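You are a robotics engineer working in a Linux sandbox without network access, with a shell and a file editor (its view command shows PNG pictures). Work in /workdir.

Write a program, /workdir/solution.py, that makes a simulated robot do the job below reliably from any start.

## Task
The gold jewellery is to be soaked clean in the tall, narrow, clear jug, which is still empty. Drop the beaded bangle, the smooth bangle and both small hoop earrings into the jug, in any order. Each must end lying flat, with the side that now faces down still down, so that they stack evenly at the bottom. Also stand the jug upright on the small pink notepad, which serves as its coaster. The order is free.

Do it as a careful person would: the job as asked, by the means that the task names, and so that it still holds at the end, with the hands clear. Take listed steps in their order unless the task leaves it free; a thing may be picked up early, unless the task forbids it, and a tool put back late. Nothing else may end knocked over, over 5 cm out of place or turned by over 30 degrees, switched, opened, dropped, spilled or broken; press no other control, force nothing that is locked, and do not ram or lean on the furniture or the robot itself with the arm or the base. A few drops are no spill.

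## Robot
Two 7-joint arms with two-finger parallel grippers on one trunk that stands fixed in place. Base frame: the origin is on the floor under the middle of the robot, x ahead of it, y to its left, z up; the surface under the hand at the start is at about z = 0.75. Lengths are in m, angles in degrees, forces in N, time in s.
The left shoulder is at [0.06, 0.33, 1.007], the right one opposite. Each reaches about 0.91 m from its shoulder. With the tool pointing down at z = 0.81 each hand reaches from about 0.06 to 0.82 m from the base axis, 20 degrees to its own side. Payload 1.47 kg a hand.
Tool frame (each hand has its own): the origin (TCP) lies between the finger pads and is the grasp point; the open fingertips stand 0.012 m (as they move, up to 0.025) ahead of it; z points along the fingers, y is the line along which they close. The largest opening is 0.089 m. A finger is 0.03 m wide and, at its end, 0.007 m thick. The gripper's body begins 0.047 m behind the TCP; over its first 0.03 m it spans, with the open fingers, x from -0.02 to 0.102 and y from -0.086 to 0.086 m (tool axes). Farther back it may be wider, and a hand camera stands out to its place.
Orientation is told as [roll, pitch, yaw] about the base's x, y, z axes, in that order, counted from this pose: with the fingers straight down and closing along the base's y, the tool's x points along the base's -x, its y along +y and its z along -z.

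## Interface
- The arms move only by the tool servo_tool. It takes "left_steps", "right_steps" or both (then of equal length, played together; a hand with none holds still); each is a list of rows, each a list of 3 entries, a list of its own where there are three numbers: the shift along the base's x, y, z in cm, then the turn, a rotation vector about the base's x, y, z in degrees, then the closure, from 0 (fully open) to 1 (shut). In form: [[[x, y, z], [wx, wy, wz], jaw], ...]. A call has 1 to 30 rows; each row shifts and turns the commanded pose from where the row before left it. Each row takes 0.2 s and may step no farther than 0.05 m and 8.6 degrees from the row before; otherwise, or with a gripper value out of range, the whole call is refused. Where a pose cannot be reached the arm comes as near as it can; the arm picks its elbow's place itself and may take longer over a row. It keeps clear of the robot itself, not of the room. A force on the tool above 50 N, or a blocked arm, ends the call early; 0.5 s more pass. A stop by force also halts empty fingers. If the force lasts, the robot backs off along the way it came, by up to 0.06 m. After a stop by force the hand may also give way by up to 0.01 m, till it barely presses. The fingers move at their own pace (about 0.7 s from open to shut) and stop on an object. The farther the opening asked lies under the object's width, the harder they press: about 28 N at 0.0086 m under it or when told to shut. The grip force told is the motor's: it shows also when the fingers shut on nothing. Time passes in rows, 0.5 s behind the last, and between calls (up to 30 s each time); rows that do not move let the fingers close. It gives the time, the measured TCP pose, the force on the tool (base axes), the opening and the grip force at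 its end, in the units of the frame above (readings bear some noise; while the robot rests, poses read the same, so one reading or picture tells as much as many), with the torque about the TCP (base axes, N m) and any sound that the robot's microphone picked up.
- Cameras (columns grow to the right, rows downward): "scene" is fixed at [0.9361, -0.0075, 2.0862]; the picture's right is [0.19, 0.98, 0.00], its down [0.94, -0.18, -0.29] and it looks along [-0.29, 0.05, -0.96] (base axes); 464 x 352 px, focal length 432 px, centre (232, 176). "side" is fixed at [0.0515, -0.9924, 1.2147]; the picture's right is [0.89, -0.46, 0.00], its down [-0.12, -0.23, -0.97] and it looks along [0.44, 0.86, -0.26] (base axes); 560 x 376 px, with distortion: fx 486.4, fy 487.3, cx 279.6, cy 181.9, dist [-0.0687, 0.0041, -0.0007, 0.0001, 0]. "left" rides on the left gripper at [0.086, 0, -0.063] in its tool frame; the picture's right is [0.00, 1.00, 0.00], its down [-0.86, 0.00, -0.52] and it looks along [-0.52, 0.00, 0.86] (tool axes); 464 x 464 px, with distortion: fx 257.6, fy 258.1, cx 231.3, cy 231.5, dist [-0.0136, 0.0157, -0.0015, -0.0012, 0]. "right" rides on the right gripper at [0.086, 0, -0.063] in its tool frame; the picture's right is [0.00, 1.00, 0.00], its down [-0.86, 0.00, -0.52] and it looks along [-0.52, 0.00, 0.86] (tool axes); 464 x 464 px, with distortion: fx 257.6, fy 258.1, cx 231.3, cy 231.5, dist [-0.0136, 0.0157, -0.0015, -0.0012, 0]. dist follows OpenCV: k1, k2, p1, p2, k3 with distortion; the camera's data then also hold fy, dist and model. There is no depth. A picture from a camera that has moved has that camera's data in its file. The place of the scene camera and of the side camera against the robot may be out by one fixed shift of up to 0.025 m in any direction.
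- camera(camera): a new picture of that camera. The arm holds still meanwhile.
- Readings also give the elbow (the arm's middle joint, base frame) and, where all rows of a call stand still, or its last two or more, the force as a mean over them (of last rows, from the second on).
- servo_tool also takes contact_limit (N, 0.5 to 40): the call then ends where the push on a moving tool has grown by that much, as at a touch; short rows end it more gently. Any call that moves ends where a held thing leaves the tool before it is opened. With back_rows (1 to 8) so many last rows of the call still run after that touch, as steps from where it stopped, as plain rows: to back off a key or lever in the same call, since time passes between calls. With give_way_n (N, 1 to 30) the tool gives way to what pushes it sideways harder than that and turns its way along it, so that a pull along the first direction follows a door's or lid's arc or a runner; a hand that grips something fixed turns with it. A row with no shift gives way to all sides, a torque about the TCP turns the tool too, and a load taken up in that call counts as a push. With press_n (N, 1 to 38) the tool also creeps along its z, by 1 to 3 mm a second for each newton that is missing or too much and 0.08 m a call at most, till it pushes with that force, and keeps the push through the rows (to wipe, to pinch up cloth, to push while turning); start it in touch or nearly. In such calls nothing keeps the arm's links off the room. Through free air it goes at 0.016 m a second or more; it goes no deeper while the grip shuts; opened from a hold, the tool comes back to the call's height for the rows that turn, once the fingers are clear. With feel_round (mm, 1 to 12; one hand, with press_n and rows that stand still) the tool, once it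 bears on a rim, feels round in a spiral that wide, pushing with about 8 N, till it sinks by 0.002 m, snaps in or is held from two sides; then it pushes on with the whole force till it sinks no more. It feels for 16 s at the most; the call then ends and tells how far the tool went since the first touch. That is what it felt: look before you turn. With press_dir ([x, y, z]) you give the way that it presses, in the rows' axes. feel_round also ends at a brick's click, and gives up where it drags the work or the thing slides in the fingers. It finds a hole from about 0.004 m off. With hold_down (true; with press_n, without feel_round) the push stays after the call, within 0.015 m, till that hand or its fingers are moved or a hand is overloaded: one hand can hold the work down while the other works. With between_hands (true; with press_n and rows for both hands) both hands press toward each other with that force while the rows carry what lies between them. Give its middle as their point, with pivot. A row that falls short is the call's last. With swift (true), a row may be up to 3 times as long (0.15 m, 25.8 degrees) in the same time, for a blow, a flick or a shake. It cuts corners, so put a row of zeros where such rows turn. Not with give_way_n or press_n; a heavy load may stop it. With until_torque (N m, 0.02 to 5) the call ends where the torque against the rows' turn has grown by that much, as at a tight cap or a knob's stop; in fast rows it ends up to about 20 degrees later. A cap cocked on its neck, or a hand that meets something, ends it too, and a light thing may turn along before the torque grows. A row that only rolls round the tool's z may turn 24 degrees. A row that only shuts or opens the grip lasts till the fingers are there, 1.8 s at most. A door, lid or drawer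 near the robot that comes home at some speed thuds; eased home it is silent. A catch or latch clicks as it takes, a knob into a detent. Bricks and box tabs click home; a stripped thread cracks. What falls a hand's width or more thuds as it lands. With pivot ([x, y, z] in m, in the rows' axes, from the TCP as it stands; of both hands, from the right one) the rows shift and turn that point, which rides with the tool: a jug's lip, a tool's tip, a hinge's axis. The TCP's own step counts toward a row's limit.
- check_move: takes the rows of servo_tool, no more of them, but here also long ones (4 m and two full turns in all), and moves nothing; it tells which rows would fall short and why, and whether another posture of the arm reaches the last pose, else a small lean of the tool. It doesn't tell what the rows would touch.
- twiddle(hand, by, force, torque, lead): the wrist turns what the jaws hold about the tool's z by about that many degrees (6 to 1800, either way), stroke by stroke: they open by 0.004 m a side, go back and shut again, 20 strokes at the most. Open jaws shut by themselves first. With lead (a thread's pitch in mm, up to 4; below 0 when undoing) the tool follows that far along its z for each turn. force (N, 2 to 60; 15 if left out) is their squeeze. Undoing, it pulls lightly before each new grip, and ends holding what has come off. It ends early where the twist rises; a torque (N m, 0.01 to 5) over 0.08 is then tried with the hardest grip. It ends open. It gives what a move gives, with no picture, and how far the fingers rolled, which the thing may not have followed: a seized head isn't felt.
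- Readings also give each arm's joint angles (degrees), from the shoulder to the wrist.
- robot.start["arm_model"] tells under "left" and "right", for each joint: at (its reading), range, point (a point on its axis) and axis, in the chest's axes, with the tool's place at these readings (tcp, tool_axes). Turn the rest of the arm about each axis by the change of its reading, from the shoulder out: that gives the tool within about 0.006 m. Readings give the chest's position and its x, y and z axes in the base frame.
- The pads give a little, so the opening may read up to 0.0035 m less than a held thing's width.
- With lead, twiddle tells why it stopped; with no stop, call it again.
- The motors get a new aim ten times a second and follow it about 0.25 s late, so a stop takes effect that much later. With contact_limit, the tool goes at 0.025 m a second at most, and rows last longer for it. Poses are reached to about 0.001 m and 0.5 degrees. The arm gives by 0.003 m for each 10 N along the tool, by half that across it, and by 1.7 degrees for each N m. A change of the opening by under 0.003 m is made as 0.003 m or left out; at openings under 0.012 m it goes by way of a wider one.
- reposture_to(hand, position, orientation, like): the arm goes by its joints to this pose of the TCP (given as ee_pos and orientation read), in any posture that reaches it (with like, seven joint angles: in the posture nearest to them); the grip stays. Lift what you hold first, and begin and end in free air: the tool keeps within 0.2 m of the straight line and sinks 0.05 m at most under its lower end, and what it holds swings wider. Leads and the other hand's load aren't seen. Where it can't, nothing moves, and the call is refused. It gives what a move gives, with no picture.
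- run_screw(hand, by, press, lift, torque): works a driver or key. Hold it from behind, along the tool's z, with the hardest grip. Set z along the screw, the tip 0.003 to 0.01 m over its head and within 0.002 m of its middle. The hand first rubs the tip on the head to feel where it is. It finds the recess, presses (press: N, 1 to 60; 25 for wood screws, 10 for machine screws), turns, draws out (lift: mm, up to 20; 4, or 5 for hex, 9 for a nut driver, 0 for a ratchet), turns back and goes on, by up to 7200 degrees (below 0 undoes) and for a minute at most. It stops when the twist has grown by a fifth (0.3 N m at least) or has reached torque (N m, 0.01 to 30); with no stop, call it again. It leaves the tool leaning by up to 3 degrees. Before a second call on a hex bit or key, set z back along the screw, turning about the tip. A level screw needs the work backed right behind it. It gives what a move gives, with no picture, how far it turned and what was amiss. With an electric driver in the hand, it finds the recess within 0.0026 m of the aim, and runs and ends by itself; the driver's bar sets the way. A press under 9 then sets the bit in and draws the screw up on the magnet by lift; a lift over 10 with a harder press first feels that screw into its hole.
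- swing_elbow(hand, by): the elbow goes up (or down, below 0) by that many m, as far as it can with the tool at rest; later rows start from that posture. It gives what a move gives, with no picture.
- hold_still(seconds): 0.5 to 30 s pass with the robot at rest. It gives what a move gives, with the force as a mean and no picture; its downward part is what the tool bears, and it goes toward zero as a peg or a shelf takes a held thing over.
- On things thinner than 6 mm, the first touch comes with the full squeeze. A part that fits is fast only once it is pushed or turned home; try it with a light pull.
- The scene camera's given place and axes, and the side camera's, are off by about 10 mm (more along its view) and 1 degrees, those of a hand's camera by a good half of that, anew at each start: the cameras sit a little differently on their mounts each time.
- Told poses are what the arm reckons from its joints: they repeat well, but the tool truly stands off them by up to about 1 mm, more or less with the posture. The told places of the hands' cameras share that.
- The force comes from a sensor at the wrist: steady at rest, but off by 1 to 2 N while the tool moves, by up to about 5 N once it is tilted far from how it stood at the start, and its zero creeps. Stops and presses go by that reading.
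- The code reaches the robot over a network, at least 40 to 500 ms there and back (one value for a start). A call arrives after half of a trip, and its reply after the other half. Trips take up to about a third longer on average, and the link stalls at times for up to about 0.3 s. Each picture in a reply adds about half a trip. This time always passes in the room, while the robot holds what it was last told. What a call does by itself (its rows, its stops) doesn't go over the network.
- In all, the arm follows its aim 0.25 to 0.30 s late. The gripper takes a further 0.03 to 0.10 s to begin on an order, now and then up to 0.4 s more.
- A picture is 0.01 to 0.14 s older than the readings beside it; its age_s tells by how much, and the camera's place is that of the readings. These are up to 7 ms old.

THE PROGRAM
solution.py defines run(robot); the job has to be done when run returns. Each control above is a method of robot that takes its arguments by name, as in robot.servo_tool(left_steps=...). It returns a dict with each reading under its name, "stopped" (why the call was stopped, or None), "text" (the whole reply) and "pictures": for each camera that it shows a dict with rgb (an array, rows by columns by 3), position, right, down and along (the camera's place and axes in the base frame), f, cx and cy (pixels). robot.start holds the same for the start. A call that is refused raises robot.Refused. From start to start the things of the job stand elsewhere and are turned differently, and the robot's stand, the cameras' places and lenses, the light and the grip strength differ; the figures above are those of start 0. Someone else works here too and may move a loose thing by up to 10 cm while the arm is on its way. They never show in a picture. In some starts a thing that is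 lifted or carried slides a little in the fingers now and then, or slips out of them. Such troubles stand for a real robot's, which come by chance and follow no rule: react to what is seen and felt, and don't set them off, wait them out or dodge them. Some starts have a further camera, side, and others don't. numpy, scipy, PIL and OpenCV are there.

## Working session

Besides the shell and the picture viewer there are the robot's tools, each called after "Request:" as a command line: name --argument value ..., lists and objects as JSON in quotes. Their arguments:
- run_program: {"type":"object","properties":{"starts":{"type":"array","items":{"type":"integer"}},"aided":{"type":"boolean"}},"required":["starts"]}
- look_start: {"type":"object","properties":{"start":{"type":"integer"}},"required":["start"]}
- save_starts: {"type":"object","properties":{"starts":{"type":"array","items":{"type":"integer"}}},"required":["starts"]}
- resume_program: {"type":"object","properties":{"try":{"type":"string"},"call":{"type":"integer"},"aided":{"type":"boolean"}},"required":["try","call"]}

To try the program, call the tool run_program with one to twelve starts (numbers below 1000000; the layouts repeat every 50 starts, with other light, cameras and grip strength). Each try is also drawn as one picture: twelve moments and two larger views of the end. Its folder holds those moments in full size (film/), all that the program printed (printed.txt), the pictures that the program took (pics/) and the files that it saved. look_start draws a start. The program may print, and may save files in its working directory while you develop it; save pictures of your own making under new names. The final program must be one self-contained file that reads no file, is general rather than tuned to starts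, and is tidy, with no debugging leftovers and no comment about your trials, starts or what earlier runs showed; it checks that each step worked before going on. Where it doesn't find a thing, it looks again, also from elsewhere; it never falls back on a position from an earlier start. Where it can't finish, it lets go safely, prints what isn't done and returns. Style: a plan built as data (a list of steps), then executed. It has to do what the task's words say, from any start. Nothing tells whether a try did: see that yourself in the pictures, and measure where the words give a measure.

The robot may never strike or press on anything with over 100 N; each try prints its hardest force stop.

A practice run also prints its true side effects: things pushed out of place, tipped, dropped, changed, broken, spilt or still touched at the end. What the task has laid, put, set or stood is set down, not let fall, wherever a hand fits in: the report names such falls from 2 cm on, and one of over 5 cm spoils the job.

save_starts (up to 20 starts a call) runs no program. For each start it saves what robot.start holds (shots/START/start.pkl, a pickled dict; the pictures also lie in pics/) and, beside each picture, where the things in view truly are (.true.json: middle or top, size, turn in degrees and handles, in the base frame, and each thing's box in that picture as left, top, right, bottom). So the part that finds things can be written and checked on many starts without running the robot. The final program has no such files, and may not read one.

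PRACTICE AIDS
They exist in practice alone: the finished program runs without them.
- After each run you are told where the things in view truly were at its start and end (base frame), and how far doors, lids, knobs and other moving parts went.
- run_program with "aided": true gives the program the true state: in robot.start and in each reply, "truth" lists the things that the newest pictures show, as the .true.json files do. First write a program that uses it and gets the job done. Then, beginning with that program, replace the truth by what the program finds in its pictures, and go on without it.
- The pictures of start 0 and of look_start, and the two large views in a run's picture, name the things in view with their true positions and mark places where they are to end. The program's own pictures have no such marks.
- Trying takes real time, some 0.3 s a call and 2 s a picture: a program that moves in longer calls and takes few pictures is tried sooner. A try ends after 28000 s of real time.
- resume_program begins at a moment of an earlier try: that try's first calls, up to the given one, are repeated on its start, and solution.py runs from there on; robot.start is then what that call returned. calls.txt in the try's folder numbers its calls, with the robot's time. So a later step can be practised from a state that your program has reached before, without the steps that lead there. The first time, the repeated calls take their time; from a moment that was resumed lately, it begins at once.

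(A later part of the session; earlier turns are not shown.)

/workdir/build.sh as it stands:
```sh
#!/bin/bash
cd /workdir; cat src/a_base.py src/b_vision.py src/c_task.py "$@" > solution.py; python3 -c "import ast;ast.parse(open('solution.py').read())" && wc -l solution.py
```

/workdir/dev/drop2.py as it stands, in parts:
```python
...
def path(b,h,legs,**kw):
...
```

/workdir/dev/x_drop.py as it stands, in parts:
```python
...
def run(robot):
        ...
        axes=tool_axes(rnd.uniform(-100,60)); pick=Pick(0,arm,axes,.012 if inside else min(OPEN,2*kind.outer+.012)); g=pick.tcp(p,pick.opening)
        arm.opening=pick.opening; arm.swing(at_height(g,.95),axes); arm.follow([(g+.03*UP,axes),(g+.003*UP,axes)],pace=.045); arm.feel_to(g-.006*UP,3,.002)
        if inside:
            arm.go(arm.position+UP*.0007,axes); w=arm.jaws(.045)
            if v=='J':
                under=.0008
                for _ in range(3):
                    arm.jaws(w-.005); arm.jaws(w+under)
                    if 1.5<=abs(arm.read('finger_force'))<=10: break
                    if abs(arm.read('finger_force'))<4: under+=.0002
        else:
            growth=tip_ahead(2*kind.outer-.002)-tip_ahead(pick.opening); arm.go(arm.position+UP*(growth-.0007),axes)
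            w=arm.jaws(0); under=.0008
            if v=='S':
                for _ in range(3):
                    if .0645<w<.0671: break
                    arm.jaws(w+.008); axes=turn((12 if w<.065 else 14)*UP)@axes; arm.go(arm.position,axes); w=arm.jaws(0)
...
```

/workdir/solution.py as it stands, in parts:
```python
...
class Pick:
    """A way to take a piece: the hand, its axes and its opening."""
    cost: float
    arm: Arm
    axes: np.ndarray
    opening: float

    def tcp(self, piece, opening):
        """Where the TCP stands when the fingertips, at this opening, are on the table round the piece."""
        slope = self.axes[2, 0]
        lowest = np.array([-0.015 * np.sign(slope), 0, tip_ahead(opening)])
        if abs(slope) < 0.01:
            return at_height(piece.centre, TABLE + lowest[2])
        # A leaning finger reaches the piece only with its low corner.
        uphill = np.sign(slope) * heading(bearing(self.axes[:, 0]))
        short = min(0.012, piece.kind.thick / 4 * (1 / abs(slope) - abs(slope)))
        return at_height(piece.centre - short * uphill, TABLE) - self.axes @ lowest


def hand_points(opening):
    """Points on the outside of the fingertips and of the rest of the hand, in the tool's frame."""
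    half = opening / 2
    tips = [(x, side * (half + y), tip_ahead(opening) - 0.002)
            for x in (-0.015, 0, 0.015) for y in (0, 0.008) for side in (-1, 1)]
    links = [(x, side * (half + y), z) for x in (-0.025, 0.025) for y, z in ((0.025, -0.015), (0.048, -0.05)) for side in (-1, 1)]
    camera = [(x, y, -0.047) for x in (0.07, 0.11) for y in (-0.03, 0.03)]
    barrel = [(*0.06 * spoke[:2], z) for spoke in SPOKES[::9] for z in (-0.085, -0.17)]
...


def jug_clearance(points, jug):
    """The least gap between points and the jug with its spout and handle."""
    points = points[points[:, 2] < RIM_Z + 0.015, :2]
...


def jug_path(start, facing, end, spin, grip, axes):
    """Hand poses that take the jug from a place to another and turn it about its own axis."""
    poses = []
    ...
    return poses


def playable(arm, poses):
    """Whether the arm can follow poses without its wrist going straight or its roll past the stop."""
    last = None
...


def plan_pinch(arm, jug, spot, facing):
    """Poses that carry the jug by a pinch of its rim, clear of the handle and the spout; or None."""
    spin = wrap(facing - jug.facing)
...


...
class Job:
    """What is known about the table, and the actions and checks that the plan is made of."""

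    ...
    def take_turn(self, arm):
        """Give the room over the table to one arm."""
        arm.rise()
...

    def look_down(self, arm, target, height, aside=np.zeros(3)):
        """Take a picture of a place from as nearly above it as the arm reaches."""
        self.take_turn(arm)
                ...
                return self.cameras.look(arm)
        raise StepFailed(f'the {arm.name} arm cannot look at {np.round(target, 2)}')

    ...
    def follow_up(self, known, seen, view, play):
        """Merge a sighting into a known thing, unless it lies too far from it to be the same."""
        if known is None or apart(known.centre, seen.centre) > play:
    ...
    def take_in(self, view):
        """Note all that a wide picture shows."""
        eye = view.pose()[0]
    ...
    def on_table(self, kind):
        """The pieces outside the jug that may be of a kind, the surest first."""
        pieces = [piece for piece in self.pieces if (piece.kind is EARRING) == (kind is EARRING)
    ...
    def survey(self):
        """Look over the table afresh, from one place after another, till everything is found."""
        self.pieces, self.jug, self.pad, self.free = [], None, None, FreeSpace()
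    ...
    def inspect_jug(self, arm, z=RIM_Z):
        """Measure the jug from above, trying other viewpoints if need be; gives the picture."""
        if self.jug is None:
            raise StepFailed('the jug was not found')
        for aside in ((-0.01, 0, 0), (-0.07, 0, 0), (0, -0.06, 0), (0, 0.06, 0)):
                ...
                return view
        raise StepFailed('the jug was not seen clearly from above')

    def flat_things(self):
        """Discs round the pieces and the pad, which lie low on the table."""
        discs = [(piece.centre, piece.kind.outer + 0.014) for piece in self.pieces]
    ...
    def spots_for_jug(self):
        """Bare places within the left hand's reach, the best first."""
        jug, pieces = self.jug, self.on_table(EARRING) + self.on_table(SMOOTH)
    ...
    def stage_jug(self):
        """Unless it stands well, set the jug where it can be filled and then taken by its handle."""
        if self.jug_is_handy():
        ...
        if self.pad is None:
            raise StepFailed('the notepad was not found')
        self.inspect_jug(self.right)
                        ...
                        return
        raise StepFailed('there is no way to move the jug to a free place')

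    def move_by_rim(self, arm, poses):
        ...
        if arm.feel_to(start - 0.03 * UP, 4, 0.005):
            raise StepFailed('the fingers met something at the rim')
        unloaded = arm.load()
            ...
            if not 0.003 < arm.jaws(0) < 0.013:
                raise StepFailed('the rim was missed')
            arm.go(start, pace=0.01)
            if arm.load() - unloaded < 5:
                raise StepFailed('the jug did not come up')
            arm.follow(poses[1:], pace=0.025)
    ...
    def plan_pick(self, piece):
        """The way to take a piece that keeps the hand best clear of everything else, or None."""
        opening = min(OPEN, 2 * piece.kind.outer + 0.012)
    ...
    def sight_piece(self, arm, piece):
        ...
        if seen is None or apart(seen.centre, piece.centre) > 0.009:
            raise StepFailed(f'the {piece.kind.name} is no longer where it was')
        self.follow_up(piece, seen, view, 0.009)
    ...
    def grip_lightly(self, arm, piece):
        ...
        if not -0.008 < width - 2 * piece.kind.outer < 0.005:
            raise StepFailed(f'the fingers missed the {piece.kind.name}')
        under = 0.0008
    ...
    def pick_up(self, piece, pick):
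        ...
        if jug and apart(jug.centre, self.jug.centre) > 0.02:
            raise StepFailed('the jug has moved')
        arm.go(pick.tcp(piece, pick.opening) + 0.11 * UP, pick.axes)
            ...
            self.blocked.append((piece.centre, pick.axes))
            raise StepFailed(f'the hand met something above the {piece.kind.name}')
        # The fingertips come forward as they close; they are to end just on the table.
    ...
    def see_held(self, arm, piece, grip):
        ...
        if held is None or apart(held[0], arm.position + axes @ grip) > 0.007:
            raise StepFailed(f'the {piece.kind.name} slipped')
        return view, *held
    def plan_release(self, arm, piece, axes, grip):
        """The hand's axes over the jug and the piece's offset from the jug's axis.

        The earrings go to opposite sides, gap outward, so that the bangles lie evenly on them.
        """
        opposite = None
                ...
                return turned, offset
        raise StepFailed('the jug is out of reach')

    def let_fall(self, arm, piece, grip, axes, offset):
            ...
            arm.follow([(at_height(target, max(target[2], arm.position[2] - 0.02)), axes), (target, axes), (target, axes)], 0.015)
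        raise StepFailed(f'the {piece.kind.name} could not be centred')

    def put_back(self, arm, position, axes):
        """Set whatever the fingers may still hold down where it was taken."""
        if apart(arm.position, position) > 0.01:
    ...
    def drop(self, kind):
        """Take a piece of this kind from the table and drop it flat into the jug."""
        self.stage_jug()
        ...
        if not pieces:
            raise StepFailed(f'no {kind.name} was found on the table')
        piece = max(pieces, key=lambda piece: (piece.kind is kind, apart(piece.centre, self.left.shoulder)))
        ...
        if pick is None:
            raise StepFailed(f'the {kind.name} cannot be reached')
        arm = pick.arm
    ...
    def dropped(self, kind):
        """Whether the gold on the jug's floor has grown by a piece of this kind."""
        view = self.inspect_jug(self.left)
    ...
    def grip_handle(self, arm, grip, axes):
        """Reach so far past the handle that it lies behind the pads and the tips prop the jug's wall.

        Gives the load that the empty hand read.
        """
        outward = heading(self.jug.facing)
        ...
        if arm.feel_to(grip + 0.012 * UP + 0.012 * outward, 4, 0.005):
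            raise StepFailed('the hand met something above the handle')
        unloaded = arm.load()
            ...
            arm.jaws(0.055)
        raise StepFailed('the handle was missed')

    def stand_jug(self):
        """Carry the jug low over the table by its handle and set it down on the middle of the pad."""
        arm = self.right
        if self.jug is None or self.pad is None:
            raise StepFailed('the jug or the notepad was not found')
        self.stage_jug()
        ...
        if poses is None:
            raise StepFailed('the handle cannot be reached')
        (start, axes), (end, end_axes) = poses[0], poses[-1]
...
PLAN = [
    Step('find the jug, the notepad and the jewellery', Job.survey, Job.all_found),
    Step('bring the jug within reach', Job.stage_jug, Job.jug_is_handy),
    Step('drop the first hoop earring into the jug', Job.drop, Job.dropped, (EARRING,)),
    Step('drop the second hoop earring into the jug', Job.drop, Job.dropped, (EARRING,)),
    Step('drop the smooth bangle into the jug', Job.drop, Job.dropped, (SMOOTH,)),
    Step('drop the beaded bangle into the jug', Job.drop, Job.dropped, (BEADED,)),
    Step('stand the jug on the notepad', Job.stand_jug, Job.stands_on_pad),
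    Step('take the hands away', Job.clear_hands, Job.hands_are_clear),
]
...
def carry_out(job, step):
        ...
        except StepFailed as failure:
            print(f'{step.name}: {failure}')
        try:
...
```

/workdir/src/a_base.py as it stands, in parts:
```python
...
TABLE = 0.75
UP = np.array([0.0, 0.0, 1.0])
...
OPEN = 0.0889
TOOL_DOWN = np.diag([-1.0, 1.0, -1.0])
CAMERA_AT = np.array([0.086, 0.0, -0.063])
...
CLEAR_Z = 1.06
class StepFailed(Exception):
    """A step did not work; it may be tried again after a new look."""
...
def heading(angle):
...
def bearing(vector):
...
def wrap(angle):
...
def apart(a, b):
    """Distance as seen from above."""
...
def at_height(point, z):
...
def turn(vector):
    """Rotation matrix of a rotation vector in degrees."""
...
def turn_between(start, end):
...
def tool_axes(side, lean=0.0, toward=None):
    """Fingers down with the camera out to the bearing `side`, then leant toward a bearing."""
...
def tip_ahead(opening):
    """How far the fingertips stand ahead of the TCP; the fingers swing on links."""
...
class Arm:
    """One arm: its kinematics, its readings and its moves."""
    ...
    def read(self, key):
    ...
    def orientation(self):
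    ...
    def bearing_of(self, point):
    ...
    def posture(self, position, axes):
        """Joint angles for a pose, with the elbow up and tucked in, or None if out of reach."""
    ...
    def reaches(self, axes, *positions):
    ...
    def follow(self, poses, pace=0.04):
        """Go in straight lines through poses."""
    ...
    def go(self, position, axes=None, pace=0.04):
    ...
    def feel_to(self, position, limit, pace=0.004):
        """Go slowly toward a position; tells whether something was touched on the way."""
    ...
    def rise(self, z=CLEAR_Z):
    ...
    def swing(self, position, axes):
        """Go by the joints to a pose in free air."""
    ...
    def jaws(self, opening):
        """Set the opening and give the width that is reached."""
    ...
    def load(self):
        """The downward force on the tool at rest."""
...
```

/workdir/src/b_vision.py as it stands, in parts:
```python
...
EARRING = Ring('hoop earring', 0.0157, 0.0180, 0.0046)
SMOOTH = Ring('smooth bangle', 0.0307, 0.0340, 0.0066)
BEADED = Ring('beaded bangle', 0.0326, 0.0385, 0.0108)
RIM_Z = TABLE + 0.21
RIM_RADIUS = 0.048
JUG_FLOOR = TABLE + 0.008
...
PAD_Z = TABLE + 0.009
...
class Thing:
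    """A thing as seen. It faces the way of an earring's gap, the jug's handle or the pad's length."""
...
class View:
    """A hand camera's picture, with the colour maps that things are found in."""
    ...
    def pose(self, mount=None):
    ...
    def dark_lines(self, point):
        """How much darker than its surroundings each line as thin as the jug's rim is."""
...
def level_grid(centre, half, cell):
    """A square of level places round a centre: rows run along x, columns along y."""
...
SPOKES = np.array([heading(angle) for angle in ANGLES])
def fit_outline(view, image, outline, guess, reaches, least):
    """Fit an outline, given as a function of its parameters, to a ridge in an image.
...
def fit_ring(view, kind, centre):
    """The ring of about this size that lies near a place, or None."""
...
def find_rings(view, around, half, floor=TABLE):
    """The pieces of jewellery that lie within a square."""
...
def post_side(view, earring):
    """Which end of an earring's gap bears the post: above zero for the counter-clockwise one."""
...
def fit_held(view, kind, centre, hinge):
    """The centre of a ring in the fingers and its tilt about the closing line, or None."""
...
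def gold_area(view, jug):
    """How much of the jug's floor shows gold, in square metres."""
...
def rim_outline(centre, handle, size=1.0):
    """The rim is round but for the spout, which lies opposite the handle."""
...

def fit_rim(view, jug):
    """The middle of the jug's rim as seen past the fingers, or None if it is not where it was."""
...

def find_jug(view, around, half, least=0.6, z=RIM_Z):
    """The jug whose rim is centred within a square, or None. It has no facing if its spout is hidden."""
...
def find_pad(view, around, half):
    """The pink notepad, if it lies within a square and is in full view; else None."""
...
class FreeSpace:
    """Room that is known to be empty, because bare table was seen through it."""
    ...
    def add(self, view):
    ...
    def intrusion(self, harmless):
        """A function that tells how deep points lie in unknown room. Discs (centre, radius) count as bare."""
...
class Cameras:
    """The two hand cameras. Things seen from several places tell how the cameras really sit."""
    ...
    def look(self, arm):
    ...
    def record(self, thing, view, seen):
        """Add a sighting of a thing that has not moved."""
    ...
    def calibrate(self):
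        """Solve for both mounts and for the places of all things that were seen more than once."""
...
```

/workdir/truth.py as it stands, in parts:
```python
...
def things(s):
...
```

```bash
cd /workdir; python3 - <<'E'
b=open('src/b_vision.py').read()
i=b.index('def fit_rim'); j=b.index('def find_jug')
b=b[:i]+'''def fit_rim(view, jug, least):
    """The middle of the jug's rim as seen past the fingers, or None if it is not where it was."""
    (x, y, size), strength, _ = fit_outline(
        view, view.dark_lines(jug.centre), lambda p: rim_outline(at_height(p, RIM_Z), jug.facing, p[2]),
        [*jug.centre[:2], 1], [0.006, 0.004], 0.12)
    if np.mean(strength > 0) < least or apart((x, y), jug.centre) > 0.006 or abs(size - 1) > 0.07:
        return None
    return np.array([x, y, RIM_Z])


'''+b[j:]
open('src/b_vision.py','w').write(b)
E
cat > src/c_task.py <<'E'

# ---------------------------------------------------------------- planning

@dataclass
class Pick:
    """A way to take a piece: the hand, its axes and its opening."""
    cost: float
    arm: Arm
    axes: np.ndarray
    opening: float

    def ground(self, piece):
        """Where the TCP stands when the open fingertips are on the table round the piece."""
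        slope = self.axes[2, 0]
        if slope < 0.01:
            return at_height(piece.centre, TABLE + tip_ahead(self.opening))
        # A leaning finger reaches the piece only with its low corner.
        corner = np.array([-0.015, 0, tip_ahead(self.opening)])
        short = min(0.008, piece.kind.thick / 4 * (1 / slope - slope)) - 0.002
        return at_height(piece.centre - short * heading(bearing(self.axes[:, 0])), TABLE) - self.axes @ corner

    def hover(self, piece):
        return self.arm.above(self.ground(piece), self.axes, CARRY_Z)


CARRY_Z = 1.025
EARRING_ASIDE = 0.022
JUG_LIFT = 0.028
HANDLE_GRIP = np.array([0.076, 0.0, 0.143])


def hand_points(opening):
    """Points on the outside of the fingertips and of the rest of the hand, in the tool's frame."""
    half = opening / 2
    tips = [(x, side * (half + y), tip_ahead(opening) - 0.002)
            for x in (-0.015, 0, 0.015) for y in (0, 0.008) for side in (-1, 1)]
    links = [(x, side * (half + y), z) for x in (-0.025, 0.025) for y, z in ((0.025, -0.015), (0.048, -0.05)) for side in (-1, 1)]
    camera = [(x, y, -0.047) for x in (0.07, 0.11) for y in (-0.03, 0.03)]
    barrel = [(*0.06 * spoke[:2], z) for spoke in SPOKES[::9] for z in (-0.085, -0.17)]
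    return np.array(tips), np.array(links + camera + barrel)


def jug_clearance(points, jug):
    """The least gap between points and the jug with its spout and handle."""
    points = points[points[:, 2] < RIM_Z + 0.015, :2]
    if jug.facing is None:
        return np.linalg.norm(points - jug.centre[:2], axis=1).min() - 0.115
    handle = jug.centre + 0.085 * heading(jug.facing)
    return min(np.linalg.norm(points - jug.centre[:2], axis=1).min() - 0.064,
               np.linalg.norm(points - handle[:2], axis=1).min() - 0.03)


def jug_path(start, facing, end, spin, grip, axes, leg=0.15):
    """Hand poses that take the jug from a place to another and turn it about its own axis."""
    poses = []
    for share in np.linspace(0, 1, 2 + max(int(abs(spin) / 20), int(apart(start, end) / leg))):
        rotation = turn((facing + share * spin) * UP)
        poses.append((at_height(start + share * (end - start), TABLE) + rotation @ grip, rotation @ axes))
    return poses


def playable(arm, poses):
    """Whether the arm can follow poses without its wrist going straight or its roll past the stop."""
    last = None
    for position, axes in poses:
        joints = arm.posture(position, axes)
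        if joints is None or (abs(joints[5]) < 14 and abs(joints[4]) < 35) or abs(joints[6]) > 155:
            return False
        if last is not None and np.abs(joints - last).max() > 70:
            return False
        last = joints
    return True


def plan_pinch(arm, jug, spot, facing):
    """Poses that carry the jug by a pinch of its rim, clear of the handle and the spout; or None."""
    spin = wrap(facing - jug.facing)
    for lean, where, turned in itertools.product((0, 15, -15), (90, -90, 70, -70, 110, -110, 50, -50), (90, -90)):
        for way in (spin, spin - 360 * np.sign(spin)) if abs(spin) > 100 else (spin,):
            grip = RIM_RADIUS * heading(where) + (RIM_Z - TABLE + 0.017) * UP
            poses = jug_path(jug.centre, jug.facing, spot, way, grip, tool_axes(where + turned, lean), 0.1)
            above = [(position + 0.045 * UP, axes) for position, axes in (poses[0], poses[-1])]
            if playable(arm, above[:1] + poses + above[1:]):
                return poses
    return None


def plan_carry(arm, centre, facing, pad):
    """The lean of the hand at the handle and the turn of the jug on its way to the pad; or None."""
    for lean, askew in itertools.product((40, 32), (0, 25, 50, 75)):
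        spin = wrap(arm.bearing_of(pad.centre) + 180 + askew - facing)
        if abs(spin) > 100:
            continue
        poses = jug_path(centre, facing, pad.centre, spin, HANDLE_GRIP + JUG_LIFT * UP, tool_axes(180, lean), 0.1)
        start, axes = poses[0]
        above = start + 0.065 * UP + 0.012 * heading(facing)
        if playable(arm, [(above, axes)] + poses) and arm.reaches(axes, start - JUG_LIFT * UP):
            return lean, spin
    return None


# ---------------------------------------------------------------- the job

PARKS = {'left': (np.array([0.47, 0.30, 1.25]), 0), 'right': (np.array([0.35, -0.48, 1.15]), -20)}

# Hand, place of its camera, side and lean of the tool.
LOOKOUTS = [('left', (0.52, 0.04, 1.40), -15, 31), ('left', (0.50, 0.02, 1.20), -105, 12),
            ('left', (0.52, 0.30, 1.20), 80, 12), ('left', (0.29, 0.05, 1.28), -160, 22),
            ('right', (0.66, -0.10, 1.30), 10, 35), ('left', (0.62, 0.08, 1.20), -15, 42),
            ('right', (0.42, -0.22, 1.32), -70, 25), ('right', (0.70, -0.25, 1.25), -10, 35)]


class Job:
    """What is known about the table, and the actions and checks that the plan is made of."""

    def __init__(self, robot):
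        readings = dict(robot.start)
        self.left, self.right = Arm(robot, readings, 'left'), Arm(robot, readings, 'right')
        self.cameras = Cameras()
        self.wanted = [EARRING, EARRING, SMOOTH, BEADED]
        self.pieces, self.jug, self.pad, self.free = [], None, None, FreeSpace()
        self.failed_picks = []
        self.gold = 0.0
        self.landed = {}  # Where each kind of piece lies in the jug, counted from its axis and its handle.
        self.jug_floor = TABLE

    # Moving between jobs.

    def park(self, arm):
        position, side = PARKS[arm.name]
        if np.linalg.norm(arm.position - position) > 0.02:
            arm.rise()
            arm.swing(position, tool_axes(side))

    def take_turn(self, arm):
        """Give the room over the table to one arm."""
        arm.rise()
        self.park(self.right if arm is self.left else self.left)

    def look_down(self, arm, target, height, aside=np.zeros(3)):
        """Take a picture of a place from as nearly above it as the arm reaches."""
        self.take_turn(arm)
        side = arm.bearing_of(target)
        for back in np.arange(0, 0.3, 0.04):
            axes = tool_axes(side, 31 + 0.7 * np.degrees(np.arctan2(back, height - target[2])))
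            position = at_height(target + aside - back * heading(side), height) - axes @ CAMERA_AT
            if arm.reaches(axes, position):
                arm.swing(position, axes)
                return self.cameras.look(arm)
        raise StepFailed(f'the {arm.name} arm cannot look at {np.round(target, 2)}')

    # Finding things.

    def follow_up(self, known, seen, view, play):
        """Merge a sighting into a known thing, unless it lies too far from it to be the same."""
        if known is None or apart(known.centre, seen.centre) > play:
            known = seen
        if seen.facing is not None and (known.facing is None or seen.quality >= known.quality - 0.1):
            known.facing = seen.facing
        if seen.quality > 0.6:
            self.cameras.record(known, view, seen)
        return known

    def take_in(self, view):
        """Note all that a wide picture shows."""
        eye = view.pose()[0]
        self.free.add(view)
        for ring in find_rings(view, [0.60, 0.05], 0.45):
            if apart(eye, ring.centre) < 1.3 * (eye[2] - TABLE):
                known = min((piece for piece in self.pieces if (piece.kind is EARRING) == (ring.kind is EARRING)),
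                            key=lambda piece: apart(piece.centre, ring.centre), default=None)
                if self.follow_up(known, ring, view, 0.025) is ring:
                    self.pieces.append(ring)
        jug = find_jug(view, [0.58, -0.03], 0.40, 0.7, self.rim_z)
        if jug:
            self.jug = self.follow_up(self.jug, jug, view, 0.02)
        pad = find_pad(view, [0.72, -0.03], 0.32)
        if pad and (self.pad is None or pad.quality > self.pad.quality):
            self.pad = pad

    @property
    def rim_z(self):
        return RIM_Z + self.jug_floor - TABLE

    def on_table(self, kind):
        """The pieces outside the jug that may be of a kind, the surest first."""
        pieces = [piece for piece in self.pieces if (piece.kind is EARRING) == (kind is EARRING)
                  and not (self.jug and apart(piece.centre, self.jug.centre) < 0.06)]
        count = sum((other is EARRING) == (kind is EARRING) for other in self.wanted)
        return sorted(pieces, key=lambda piece: -len(piece.sightings) - piece.quality)[:count]

    def pieces_left(self):
        return self.on_table(EARRING) + self.on_table(SMOOTH)

    def all_found(self):
        return bool(self.jug and self.pad) and len(self.pieces_left()) == len(self.wanted)

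    def survey(self):
        """Look over the table afresh, from one place after another, till everything is found."""
        last_pad = self.pad
        self.pieces, self.jug, self.pad, self.free = [], None, None, FreeSpace()
        for count, (name, eye, side, lean) in enumerate(LOOKOUTS, 1):
            arm, axes = getattr(self, name), tool_axes(side, lean)
            self.take_turn(arm)
            arm.swing(np.array(eye) - axes @ CAMERA_AT, axes)
            self.take_in(self.cameras.look(arm))
            if count >= 3:
                self.cameras.calibrate()
                hidden = last_pad and self.jug and apart(last_pad.centre, self.jug.centre) < 0.12
                if self.pad is None and hidden and count >= 5:
                    self.pad = last_pad
                if self.all_found():
                    break

    def inspect_jug(self, arm):
        """Measure the jug from above, trying other viewpoints if need be; gives the picture."""
        if self.jug is None:
            raise StepFailed('the jug was not found')
        view = None
        for aside in ((-0.01, 0, 0), (-0.07, 0, 0), (0, -0.06, 0), (0, 0.06, 0)):
            looked = self.look_down(arm, self.jug.centre, RIM_Z + 0.19, np.array(aside))
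            seen = find_jug(looked, self.jug.centre, 0.12, z=self.rim_z)
            if seen is None:
                continue
            moved = apart(seen.centre, self.jug.centre) > 0.03
            self.jug = self.follow_up(self.jug, seen, looked, 0.01)
            self.cameras.calibrate()
            view = None if moved else looked
            if view and (seen.facing is not None or self.jug_floor > TABLE):
                break
        if view is None or self.jug.facing is None:
            raise StepFailed('the jug was not seen clearly from above')
        return view

    def flat_things(self):
        """Discs round the pieces and the pad, which lie low on the table."""
        discs = [(piece.centre, piece.kind.outer + 0.014) for piece in self.pieces]
        return discs + ([(self.pad.centre, 0.085)] if self.pad else [])

    # Bringing the jug within reach of both hands.

    def jug_is_handy(self):
        jug, pieces = self.jug, self.pieces_left()
        if not (jug and self.pad) or jug.facing is None:
            return False
        if pieces and not 0.35 < apart(jug.centre, self.left.shoulder) < 0.652:
            return False
        if any(apart(piece.centre, jug.centre) < 0.2 and not self.plan_pick(piece) for piece in pieces):
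            return False
        return plan_carry(self.right, jug.centre, jug.facing, self.pad) is not None

    def spots_for_jug(self):
        """Bare places within the left hand's reach, the best first."""
        jug, pieces = self.jug, self.pieces_left()
        depth_of = self.free.intrusion(self.flat_things() + [(jug.centre, 0.13)])
        spots = []
        for spot in level_grid(np.array([0.52, -0.05, TABLE]), 0.16, 0.02).reshape(-1, 3):
            if not 0.42 < apart(spot, self.left.shoulder) < 0.635 or apart(spot, self.pad.centre) < 0.15:
                continue
            gaps = np.array([apart(spot, piece.centre) - piece.kind.outer for piece in pieces] + [1])
            way = np.linspace(jug.centre, spot, 8)
            crossing = sum(max(0, 0.06 + radius - min(apart(place, centre) for place in way))
                           for centre, radius in self.flat_things())
            if gaps.min() > 0.085 and depth_of(spot + 0.085 * SPOKES[::6]).max() < 0.012:
                spots.append((np.maximum(0.2 - gaps, 0).sum() + crossing + 0.1 * apart(spot, jug.centre)
                              + 0.5 * max(0, 0.55 - apart(spot, self.right.shoulder)), spot))
        return [spot for _, spot in sorted(spots, key=lambda entry: entry[0])]

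    def stage_jug(self):
        """Unless it stands well, set the jug where it can be filled and then taken by its handle."""
        if self.jug_is_handy():
            return
        if self.pad is None:
            raise StepFailed('the notepad was not found')
        self.inspect_jug(self.right)
        if self.jug_is_handy():
            return
        for spot, askew in itertools.product(self.spots_for_jug()[:24:3], (20, 50, 0, 80)):
            facing = self.right.bearing_of(spot) + 180 + askew
            if all(plan_carry(self.right, spot + off * heading(facing), facing, self.pad) for off in (-0.015, 0.015)):
                for arm in (self.right, self.left):
                    poses = plan_pinch(arm, self.jug, spot, facing)
                    if poses:
                        self.move_by_rim(arm, poses)
                        self.jug = Thing('jug', at_height(spot, RIM_Z), wrap(facing))
                        self.inspect_jug(arm)
                        return
        raise StepFailed('there is no way to move the jug to a free place')

    def move_by_rim(self, arm, poses):
        start, axes = poses[0]
        self.take_turn(arm)
        arm.swing(start + 0.045 * UP, axes)
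        arm.jaws(0.045)
        if arm.feel_to(start - JUG_LIFT * UP, 4, 0.005):
            raise StepFailed('the fingers met something at the rim')
        unloaded = arm.load()
        try:
            if not 0.003 < arm.jaws(0) < 0.013:
                raise StepFailed('the rim was missed')
            arm.go(start, pace=0.01)
            if arm.load() - unloaded < 5:
                raise StepFailed('the jug did not come up')
            arm.follow(poses[1:], pace=0.025)
        finally:
            arm.feel_to(at_height(arm.position, start[2] - JUG_LIFT - 0.006), 6, 0.003)
            arm.jaws(0.04)
            arm.rise(start[2] + 0.045)
        self.jug_floor = TABLE

    # Dropping the jewellery.

    def failures_at(self, piece):
        return [axes for place, axes in self.failed_picks if apart(place, piece.centre) < 0.015]

    def plan_pick(self, piece):
        """The way to take a piece that keeps the hand best clear of everything else, or None."""
        opening = min(OPEN, 2 * piece.kind.outer + 0.012)
        tips, body = hand_points(opening)
        depth_of = self.free.intrusion(self.flat_things() + [(self.jug.centre, 0.075)])
        others = [other for other in self.pieces if apart(other.centre, piece.centre) > 0.015]
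        for arm in (self.left, self.right):
            picks = []
            for side, lean in itertools.product(range(0, 360, 10), (0, 12, 20, 28, 36, 44, 52)):
                pick = Pick(0.0, arm, tool_axes(side, lean), opening)
                ground = pick.ground(piece)
                low, high = ground + tips @ pick.axes.T, ground + body @ pick.axes.T
                room = jug_clearance(np.vstack([low, high]), self.jug)
                on_gap = piece.kind is EARRING and abs(heading(piece.facing) @ pick.axes[:, 1]) > 0.6
                if room < 0.008 or (lean and on_gap):
                    continue
                near = [np.linalg.norm(low[:, :2] - other.centre[:2], axis=1).min() - other.kind.outer for other in others]
                depths = depth_of(high)
                pick.cost = (0.2 * (lean > 0) + 0.004 * lean + 0.01 * on_gap
                             + 0.00005 * abs(wrap(side - arm.bearing_of(piece.centre)))
                             + 2 * max(0, 0.04 - room) + 10 * sum(max(0, 0.008 - clear) for clear in near)
                             + 2 * depth_of(low).sum() + 0.3 * depths.sum() + 4 * max(0, depths.max() - 0.02)
                             + 0.15 * sum(np.linalg.norm(turn_between(axes, pick.axes)) < 35 for axes in self.failures_at(piece)))
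                picks.append(pick)
            for pick in sorted(picks, key=lambda pick: pick.cost):
                ground = pick.ground(piece)
                if arm.reaches(pick.axes, ground - 0.003 * UP, ground + 0.11 * UP) and pick.hover(piece) is not None:
                    return pick
        return None

    def sight_piece(self, arm, piece):
        """Look at a piece again and make sure that it has not moved."""
        view = self.cameras.look(arm)
        seen = fit_ring(view, piece.kind, piece.centre)
        if seen is None or apart(seen.centre, piece.centre) > 0.009:
            raise StepFailed(f'the {piece.kind.name} is no longer where it was')
        self.follow_up(piece, seen, view, 0.009)
        piece.facing = seen.facing
        self.cameras.calibrate()
        return view, seen

    def reach_for(self, piece, pick):
        """Bring the open fingers down round a piece, looking at it on the way, till they touch the table."""
        arm = pick.arm
        self.take_turn(arm)
        arm.swing(pick.hover(piece), pick.axes)
        arm.jaws(pick.opening)
        view, _ = self.sight_piece(arm, piece)
        jug = find_jug(view, piece.centre, 0.2)
        if jug and apart(jug.centre, self.jug.centre) > 0.02:
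            raise StepFailed('the jug has moved')
        arm.go(pick.ground(piece) + 0.11 * UP, pick.axes)
        touched = arm.feel_to(pick.ground(piece) + 0.024 * UP, 4, 0.005)
        if not touched:
            _, seen = self.sight_piece(arm, piece)
            piece.centre = (piece.centre + seen.centre) / 2
            ground = pick.ground(piece)
            arm.go(ground + 0.018 * UP, pick.axes)
            arm.feel_to(ground - 0.006 * UP, 3, 0.002)
            touched = arm.position[2] > ground[2] + 0.003
        if touched:
            self.failed_picks.append((piece.centre, pick.axes))
            raise StepFailed(f'the hand met something above the {piece.kind.name}')
        # The fingertips come forward as they close; they are to end just on the table.
        growth = tip_ahead(2 * piece.kind.outer - 0.002) - tip_ahead(pick.opening)
        arm.go(arm.position - pick.axes[:, 2] * (growth - 0.0007), pick.axes)

    def feel_width(self, piece, pick):
        """The piece's width under a full squeeze.

        The smooth bangle has eight sides, and leaves the fingers most calmly when they hold it
        neither by two sides nor by two corners; the hand is turned till they do.
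        """
        arm = pick.arm
        for way in (1, -2, 1.5, 0):
            width = arm.jaws(0)
            if not -0.008 < width - 2 * piece.kind.outer < 0.005:
                self.failed_picks.append((piece.centre, pick.axes))
                raise StepFailed(f'the fingers missed the {piece.kind.name}')
            if piece.kind is not SMOOTH or 0.0645 < width < 0.0671 or not way or pick.axes[2, 0] > 0.01:
                return width
            arm.jaws(0.076)
            pick.axes = turn(np.sign(way) * (10 if width < 0.066 else 14) * UP) @ pick.axes
            arm.go(arm.position, pick.axes)

    def grip_lightly(self, arm, width):
        """Hold a piece with a few newtons: a hard squeeze would flick it over as it is let go."""
        under, step = 0.0008, 0.0002
        for _ in range(10):
            arm.jaws(width + 0.005)
            arm.jaws(width - under)
            force = arm.read('finger_force')
            if 1.7 <= force <= 9:
                return
            step = step if force < 1.7 else 0.0001
            under += step if force < 1.7 else -0.00013
        arm.jaws(width - 0.0015)

    def see_held(self, arm, piece, grip, most_tilt):
        """Look at the piece in the fingers; gives the picture and the piece's centre."""
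        view = self.cameras.look(arm)
        expected = arm.position + arm.orientation @ grip
        held = fit_held(view, piece.kind, expected, arm.orientation[:, 1])
        if held is None or apart(held[0], expected) > 0.007 or abs(held[1]) > most_tilt:
            raise StepFailed(f'the {piece.kind.name} slipped')
        return view, held[0]

    def plan_release(self, arm, piece, axes, grip):
        """The hand's axes over the jug and the piece's offset from the jug's axis.

        The earrings go to opposite sides, gap outward, so that the bangles lie evenly on them.
        """
        to_table = turn(self.jug.facing * UP)
        first = piece.kind is EARRING and EARRING not in self.landed
        offset, best = np.zeros(3), 0
        if piece.kind is EARRING and not first:
            offset = -EARRING_ASIDE * heading(bearing(to_table @ self.landed[EARRING]))
            best = wrap(bearing(offset) - piece.facing)
        if piece.kind is BEADED and SMOOTH in self.landed:
            offset = to_table @ self.landed[SMOOTH]
            offset = offset / max(1, np.linalg.norm(offset) / 0.004)
        for spin in sorted(best + np.arange(-180, 180, 10), key=lambda spin: abs(spin - best)):
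            turned = turn(spin * UP) @ axes
            if first:
                offset = EARRING_ASIDE * heading(piece.facing + spin)
            tcp = self.jug.centre + offset - turned @ grip
            other_side = self.jug.centre - offset + 0.065 * UP
            if playable(arm, [(tcp + 0.04 * UP, turned), (tcp, turned)]) and (
                    not first or self.left.reaches(tool_axes(self.left.bearing_of(other_side)), other_side)):
                return turned, offset
        raise StepFailed('the jug is out of reach')

    def let_fall(self, arm, piece, grip, axes, offset):
        """Centre the piece over the jug, lower it level into the mouth and open the fingers."""
        height = RIM_Z + 0.002 + piece.kind.thick / 2
        arm.swing(at_height(self.jug.centre + offset, height + 0.033) - axes @ grip, axes)
        view, centre = self.see_held(arm, piece, grip, 12)
        rim = fit_rim(view, self.jug, 0.4)
        if rim is None:
            raise StepFailed('the jug has moved')
        aim = at_height((rim + self.jug.centre) / 2 + offset, height)
        for _ in range(3):
            target = arm.position + aim - centre
            arm.follow([(at_height(target, max(target[2], arm.position[2] - 0.02)), axes), (target, axes), (target, axes)], 0.015)
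            view, centre = self.see_held(arm, piece, grip, 12)
            if fit_rim(view, self.jug, 0.2) is None and find_jug(view, self.jug.centre, 0.006, 0.3) is None:
                raise StepFailed('the jug has moved')
            if np.linalg.norm(aim - centre) < 0.0016:
                break
        if np.linalg.norm(aim - centre) > 0.004:
            raise StepFailed(f'the {piece.kind.name} could not be centred')
        arm.jaws(OPEN)
        self.landed.setdefault(piece.kind, turn(-self.jug.facing * UP) @ offset)

    def put_back(self, piece, pick, origin):
        """Set whatever the fingers may still hold down where it was taken."""
        arm = pick.arm
        if arm.position[2] > origin[2] + 0.12:
            arm.rise(CARRY_Z)
            arm.swing(pick.hover(piece), pick.axes)
            arm.go(origin + 0.11 * UP, pick.axes)
        if arm.position[2] > origin[2] + 0.002:
            arm.go(origin + min(0.016, arm.position[2] - origin[2]) * UP, pick.axes)
            arm.feel_to(origin, 3, 0.002)
        arm.jaws(pick.opening)

    def drop(self, kind):
        """Take a piece of this kind from the table and drop it flat into the jug."""
        self.stage_jug()
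        if not any(view.mount is self.cameras.mounts['left'] and apart(view.pose()[0], self.jug.centre) < 0.1
                   and view.pose()[0][2] < 1.18 for view, _ in self.jug.sightings):
            self.inspect_jug(self.left)
        pieces = self.on_table(kind)
        if not pieces:
            raise StepFailed(f'no {kind.name} was found on the table')
        piece = max(pieces, key=lambda piece: (piece.kind is kind, -len(self.failures_at(piece)),
                                               apart(piece.centre, self.left.shoulder)))
        pick = self.plan_pick(piece)
        if pick is None:
            self.failed_picks.append((piece.centre, TOOL_DOWN))
            raise StepFailed(f'the {kind.name} cannot be reached')
        arm = pick.arm
        self.reach_for(piece, pick)
        self.pieces.remove(piece)
        origin = arm.position
        try:
            self.grip_lightly(arm, self.feel_width(piece, pick))
            grip = (piece.centre - arm.position) @ pick.axes * [1, 0, 1]
            arm.go(origin + 0.016 * UP, pick.axes, pace=0.008)
            self.see_held(arm, piece, grip, 8)
            axes, offset = self.plan_release(arm, piece, pick.axes, grip)
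            arm.follow([(origin + 0.11 * UP, pick.axes), (pick.hover(piece), pick.axes)], pace=0.045)
            self.let_fall(arm, piece, grip, axes, offset)
        except StepFailed:
            self.put_back(piece, pick, origin)
            raise

    def dropped(self, kind):
        """Whether the gold on the jug's floor has grown by a piece of this kind."""
        view = self.inspect_jug(self.left)
        gold = gold_area(view, self.jug)
        if gold < self.gold + 0.25 * 2 * np.pi * kind.radius * kind.thick:
            return False
        self.gold = gold
        ring = None
        if kind is SMOOTH:
            ring = fit_ring(view, SMOOTH, at_height(self.jug.centre, JUG_FLOOR + EARRING.thick + SMOOTH.thick / 2))
        elif self.wanted.count(kind) == 2:
            ring = next((ring for ring in find_rings(view, self.jug.centre, 0.03, JUG_FLOOR) if ring.kind is kind), None)
        if ring:
            self.landed[kind] = turn(-self.jug.facing * UP) @ at_height(ring.centre - self.jug.centre, 0)
        self.wanted.remove(kind)
        return True

    # Standing the jug on the notepad.

    def grip_handle(self, arm, grip, axes):
        """Reach so far past the handle that it lies behind the pads and the tips prop the jug's wall.

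        Gives the load that the empty hand read.
        """
        outward = heading(self.jug.facing)
        arm.swing(grip + 0.09 * UP + 0.012 * outward, axes)
        arm.jaws(0.055)
        if arm.feel_to(grip + 0.012 * UP + 0.012 * outward, 4, 0.005):
            raise StepFailed('the hand met something above the handle')
        unloaded = arm.load()
        for deeper in (0, 0.004, 0.008):
            arm.feel_to(grip - deeper * outward, 4, 0.003)
            if 0.007 < arm.jaws(0) < 0.019:
                return unloaded
            arm.jaws(0.055)
        raise StepFailed('the handle was missed')

    def carry_to_pad(self, arm, lean, spin, unloaded):
        """Carry the lifted jug in short legs; after each, feel that it hangs free and look at the pad."""
        centre, facing, width = self.jug.centre, self.jug.facing, arm.width
        grip, last_facing = HANDLE_GRIP + (JUG_LIFT + self.jug_floor - TABLE) * UP, facing + spin
        while True:
            if arm.load() - unloaded < 6.5 or abs(arm.width - width) > 0.0015:
                raise StepFailed('the jug slipped in the fingers')
            if apart(centre, self.pad.centre) < 0.2:
                pad = find_pad(self.cameras.look(arm), self.pad.centre, 0.11)
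                if pad and apart(pad.centre, self.pad.centre) > 0.015:
                    self.pad = pad
            way = apart(centre, self.pad.centre)
            if way < 0.002:
                return
            share = min(1, (0.1 if way > 0.22 else 0.05) / way)
            leg_end, leg_spin = centre + share * (self.pad.centre - centre), share * (last_facing - facing)
            arm.follow(jug_path(centre, facing, leg_end, leg_spin, grip, tool_axes(180, lean))[1:], pace=0.02)
            centre, facing = leg_end, facing + leg_spin
            self.jug = Thing('jug', at_height(centre, RIM_Z), wrap(facing))

    def stand_jug(self):
        """Carry the jug low over the table by its handle and set it down on the middle of the pad."""
        arm = self.right
        if self.jug is None or self.pad is None:
            raise StepFailed('the jug or the notepad was not found')
        self.stage_jug()
        self.pad = find_pad(self.look_down(arm, self.pad.centre, 1.16), self.pad.centre, 0.12) or self.pad
        self.inspect_jug(arm)
        plan = plan_carry(arm, self.jug.centre, self.jug.facing, self.pad)
        if plan is None:
            raise StepFailed('the handle cannot be reached')
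        lean, spin = plan
        rotation = turn(self.jug.facing * UP)
        grip, axes = at_height(self.jug.centre, self.jug_floor) + rotation @ HANDLE_GRIP, rotation @ tool_axes(180, lean)
        unloaded = self.grip_handle(arm, grip, axes)
        on_table = arm.position[2] - self.jug_floor + TABLE
        try:
            arm.go(grip + JUG_LIFT * UP, axes, pace=0.008)
            self.carry_to_pad(arm, lean, spin, unloaded)
        finally:
            arm.feel_to(at_height(arm.position, on_table - 0.006), 6, 0.002)
            self.jug_floor = PAD_Z if arm.position[2] > on_table + 0.004 else TABLE
            self.jug = Thing('jug', at_height(self.jug.centre, self.rim_z), self.jug.facing)
            arm.jaws(0.06)
            arm.go(arm.position + 0.012 * UP - 0.012 * heading(bearing(arm.orientation[:, 0])), pace=0.01)
            arm.rise(grip[2] + 0.1)

    def stands_on_pad(self):
        """Whether the jug came to rest at the pad's height, and is seen upright over its middle."""
        self.inspect_jug(self.right)
        return self.pad is not None and self.jug_floor > TABLE and apart(self.jug.centre, self.pad.centre) < 0.018

    def clear_hands(self):
        for arm in (self.right, self.left):
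            self.park(arm)

    def hands_are_clear(self):
        return all(arm.position[2] > CLEAR_Z for arm in (self.left, self.right))


# ---------------------------------------------------------------- the plan

@dataclass
class Step:
    name: str
    action: object
    check: object
    arguments: tuple = ()


PLAN = [
    Step('find the jug, the notepad and the jewellery', Job.survey, Job.all_found),
    Step('bring the jug within reach', Job.stage_jug, Job.jug_is_handy),
    Step('drop the first hoop earring into the jug', Job.drop, Job.dropped, (EARRING,)),
    Step('drop the second hoop earring into the jug', Job.drop, Job.dropped, (EARRING,)),
    Step('drop the smooth bangle into the jug', Job.drop, Job.dropped, (SMOOTH,)),
    Step('drop the beaded bangle into the jug', Job.drop, Job.dropped, (BEADED,)),
    Step('stand the jug on the notepad', Job.stand_jug, Job.stands_on_pad),
    Step('take the hands away', Job.clear_hands, Job.hands_are_clear),
]
RETRIES_PER_STEP, RETRIES_IN_ALL = 4, 14


def attempt(job, step, look_first):
    """Try a step once and tell whether its check passes."""
    try:
        if look_first and step.action is not Job.survey:
            job.survey()
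        step.action(job, *step.arguments)
    except StepFailed as failure:
        print(f'{step.name}: {failure}')
    try:
        return step.check(job, *step.arguments)
    except StepFailed as failure:
        print(f'{step.name}: {failure}')
        return False


def run(robot):
    job, retries_left, undone = Job(robot), RETRIES_IN_ALL, []
    for step in PLAN:
        done = attempt(job, step, False)
        for _ in range(min(RETRIES_PER_STEP, retries_left)):
            if done:
                break
            done, retries_left = attempt(job, step, True), retries_left - 1
        if not done:
            undone.append(step.name)
    print(f'Not done: {"; ".join(undone)}.' if undone else 'Done.')
E
cat > dev/trace.py <<'E'

# ---- development trace (not part of the final program)
import pickle, time as _time
_LOG=[]; _T={}; _S={'elbow':0,'t':0}; _CAP=750
class _Cap(Exception): pass
def _truth(rd):
    t=rd.get('truth')
    if t is None: return
    t=t['things'] if isinstance(t,dict) else t
    for n in {u['name'] for u in t}:
        new=[u for u in t if u['name']==n]
        if n in ('spiral notepad','trinket dish') and n in _T and apart(new[0]['centre'],_T[n][0]['centre'])>.004: _w('   MOVED',n,_S['t'],_mm(np.array(new[0]['centre'])-_T[n][0]['centre']))
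        _T[n]=new
_N={EARRING:'hoop earring',SMOOTH:'plain bangle',BEADED:'beaded bangle'}
def _near(p):
    c=[u for n in _N.values() for u in _T.get(n,[])]
    return min(c,key=lambda u:np.linalg.norm(np.array(u['centre'])-p)) if c else None
def _jug():
    if 'water jug' not in _T: return None
    j=_T['water jug'][0]; return np.array([*j['centre'][:2],RIM_Z])-.024*heading(j['yaw']),j['yaw'],j['tilt']
def _mm(v): return ','.join(f'{x*1000:.0f}' for x in v)
def _w(*a): _LOG.append(' '.join(map(str,a))); open('trace.txt','w').write('\n'.join(_LOG)+'\n')
def _wrap(cls,name,after=None,before=None):
    f=getattr(cls,name)
    def g(self,*a,**k):
        if before: before(self,*a,**k)
        r=f(self,*a,**k)
        if after: after(self,r,*a,**k)
        return r
    setattr(cls,name,g)
    for st in PLAN:
        if st.action is f: st.action=g
        if st.check is f: st.check=g
def _note(arm,reply,control,**k):
    if 'time' in reply: _S['t']=reply['time']
    _truth(reply)
    if 'time' not in reply: return
    r=reply['stopped']
    _S['elbow']=max(_S['elbow'],reply['left_elbow'][1] if reply['time']>12 else 0)
    if r and 'changed by' not in r and not('left the tool' in r and arm.position[2]<.79 and arm.opening>arm.width-.0005): _w('   stop',reply['time'],arm.name,r[:70],arm.position)
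    if 'heard' in reply.get('text','') and arm.opening<OPEN: _w('   heard',reply['time'],reply['text'][reply['text'].index('heard'):][:30].split('\n')[0],arm.position)
    if reply['time']>_CAP: raise _Cap()
_wrap(Arm,'call',_note)
_PICS=[]
def _look(c,v,arm):
    _PICS.append(dict(time=_S['t'],arm=arm.name,pos=arm.position,axes=arm.orientation,w=arm.width,mount=v.mount.copy(),truth=dict(_T),eye=np.array(v.picture['position']))); pickle.dump(_PICS,open('looks.pkl','wb'))
_wrap(Cameras,'look',_look)
def _survey(j,r):
    _w('survey t',_S['t'],'views',len(j.free.sights),[f"{p.kind.name[0]}{len(p.sightings)}({_mm((p.centre-_near(p.centre)['centre'])[:2]) if _near(p.centre) else p.centre.round(2)})" for p in j.pieces],'jug',j.jug and j.jug.centre[:2].round(3),j.jug and j.jug.facing and round(j.jug.facing),'pad',j.pad and j.pad.centre[:2].round(3))
_wrap(Job,'survey',_survey)
_wrap(Job,'move_by_rim',lambda j,r,arm,poses:_w('rim',arm.name,'t',_S['t'],poses[0][0].round(2),poses[-1][0].round(2),len(poses)))
def _insp(j,v,arm):
    t=_jug()
    _w('  jug',arm.name,j.jug.centre[:2].round(3),*(('err',_mm((j.jug.centre-t[0])[:2]),round(wrap(j.jug.facing-t[1]))) if t else ()),f'q{j.jug.quality:.2f} gold {gold_area(v,j.jug)*1e6:.0f}')
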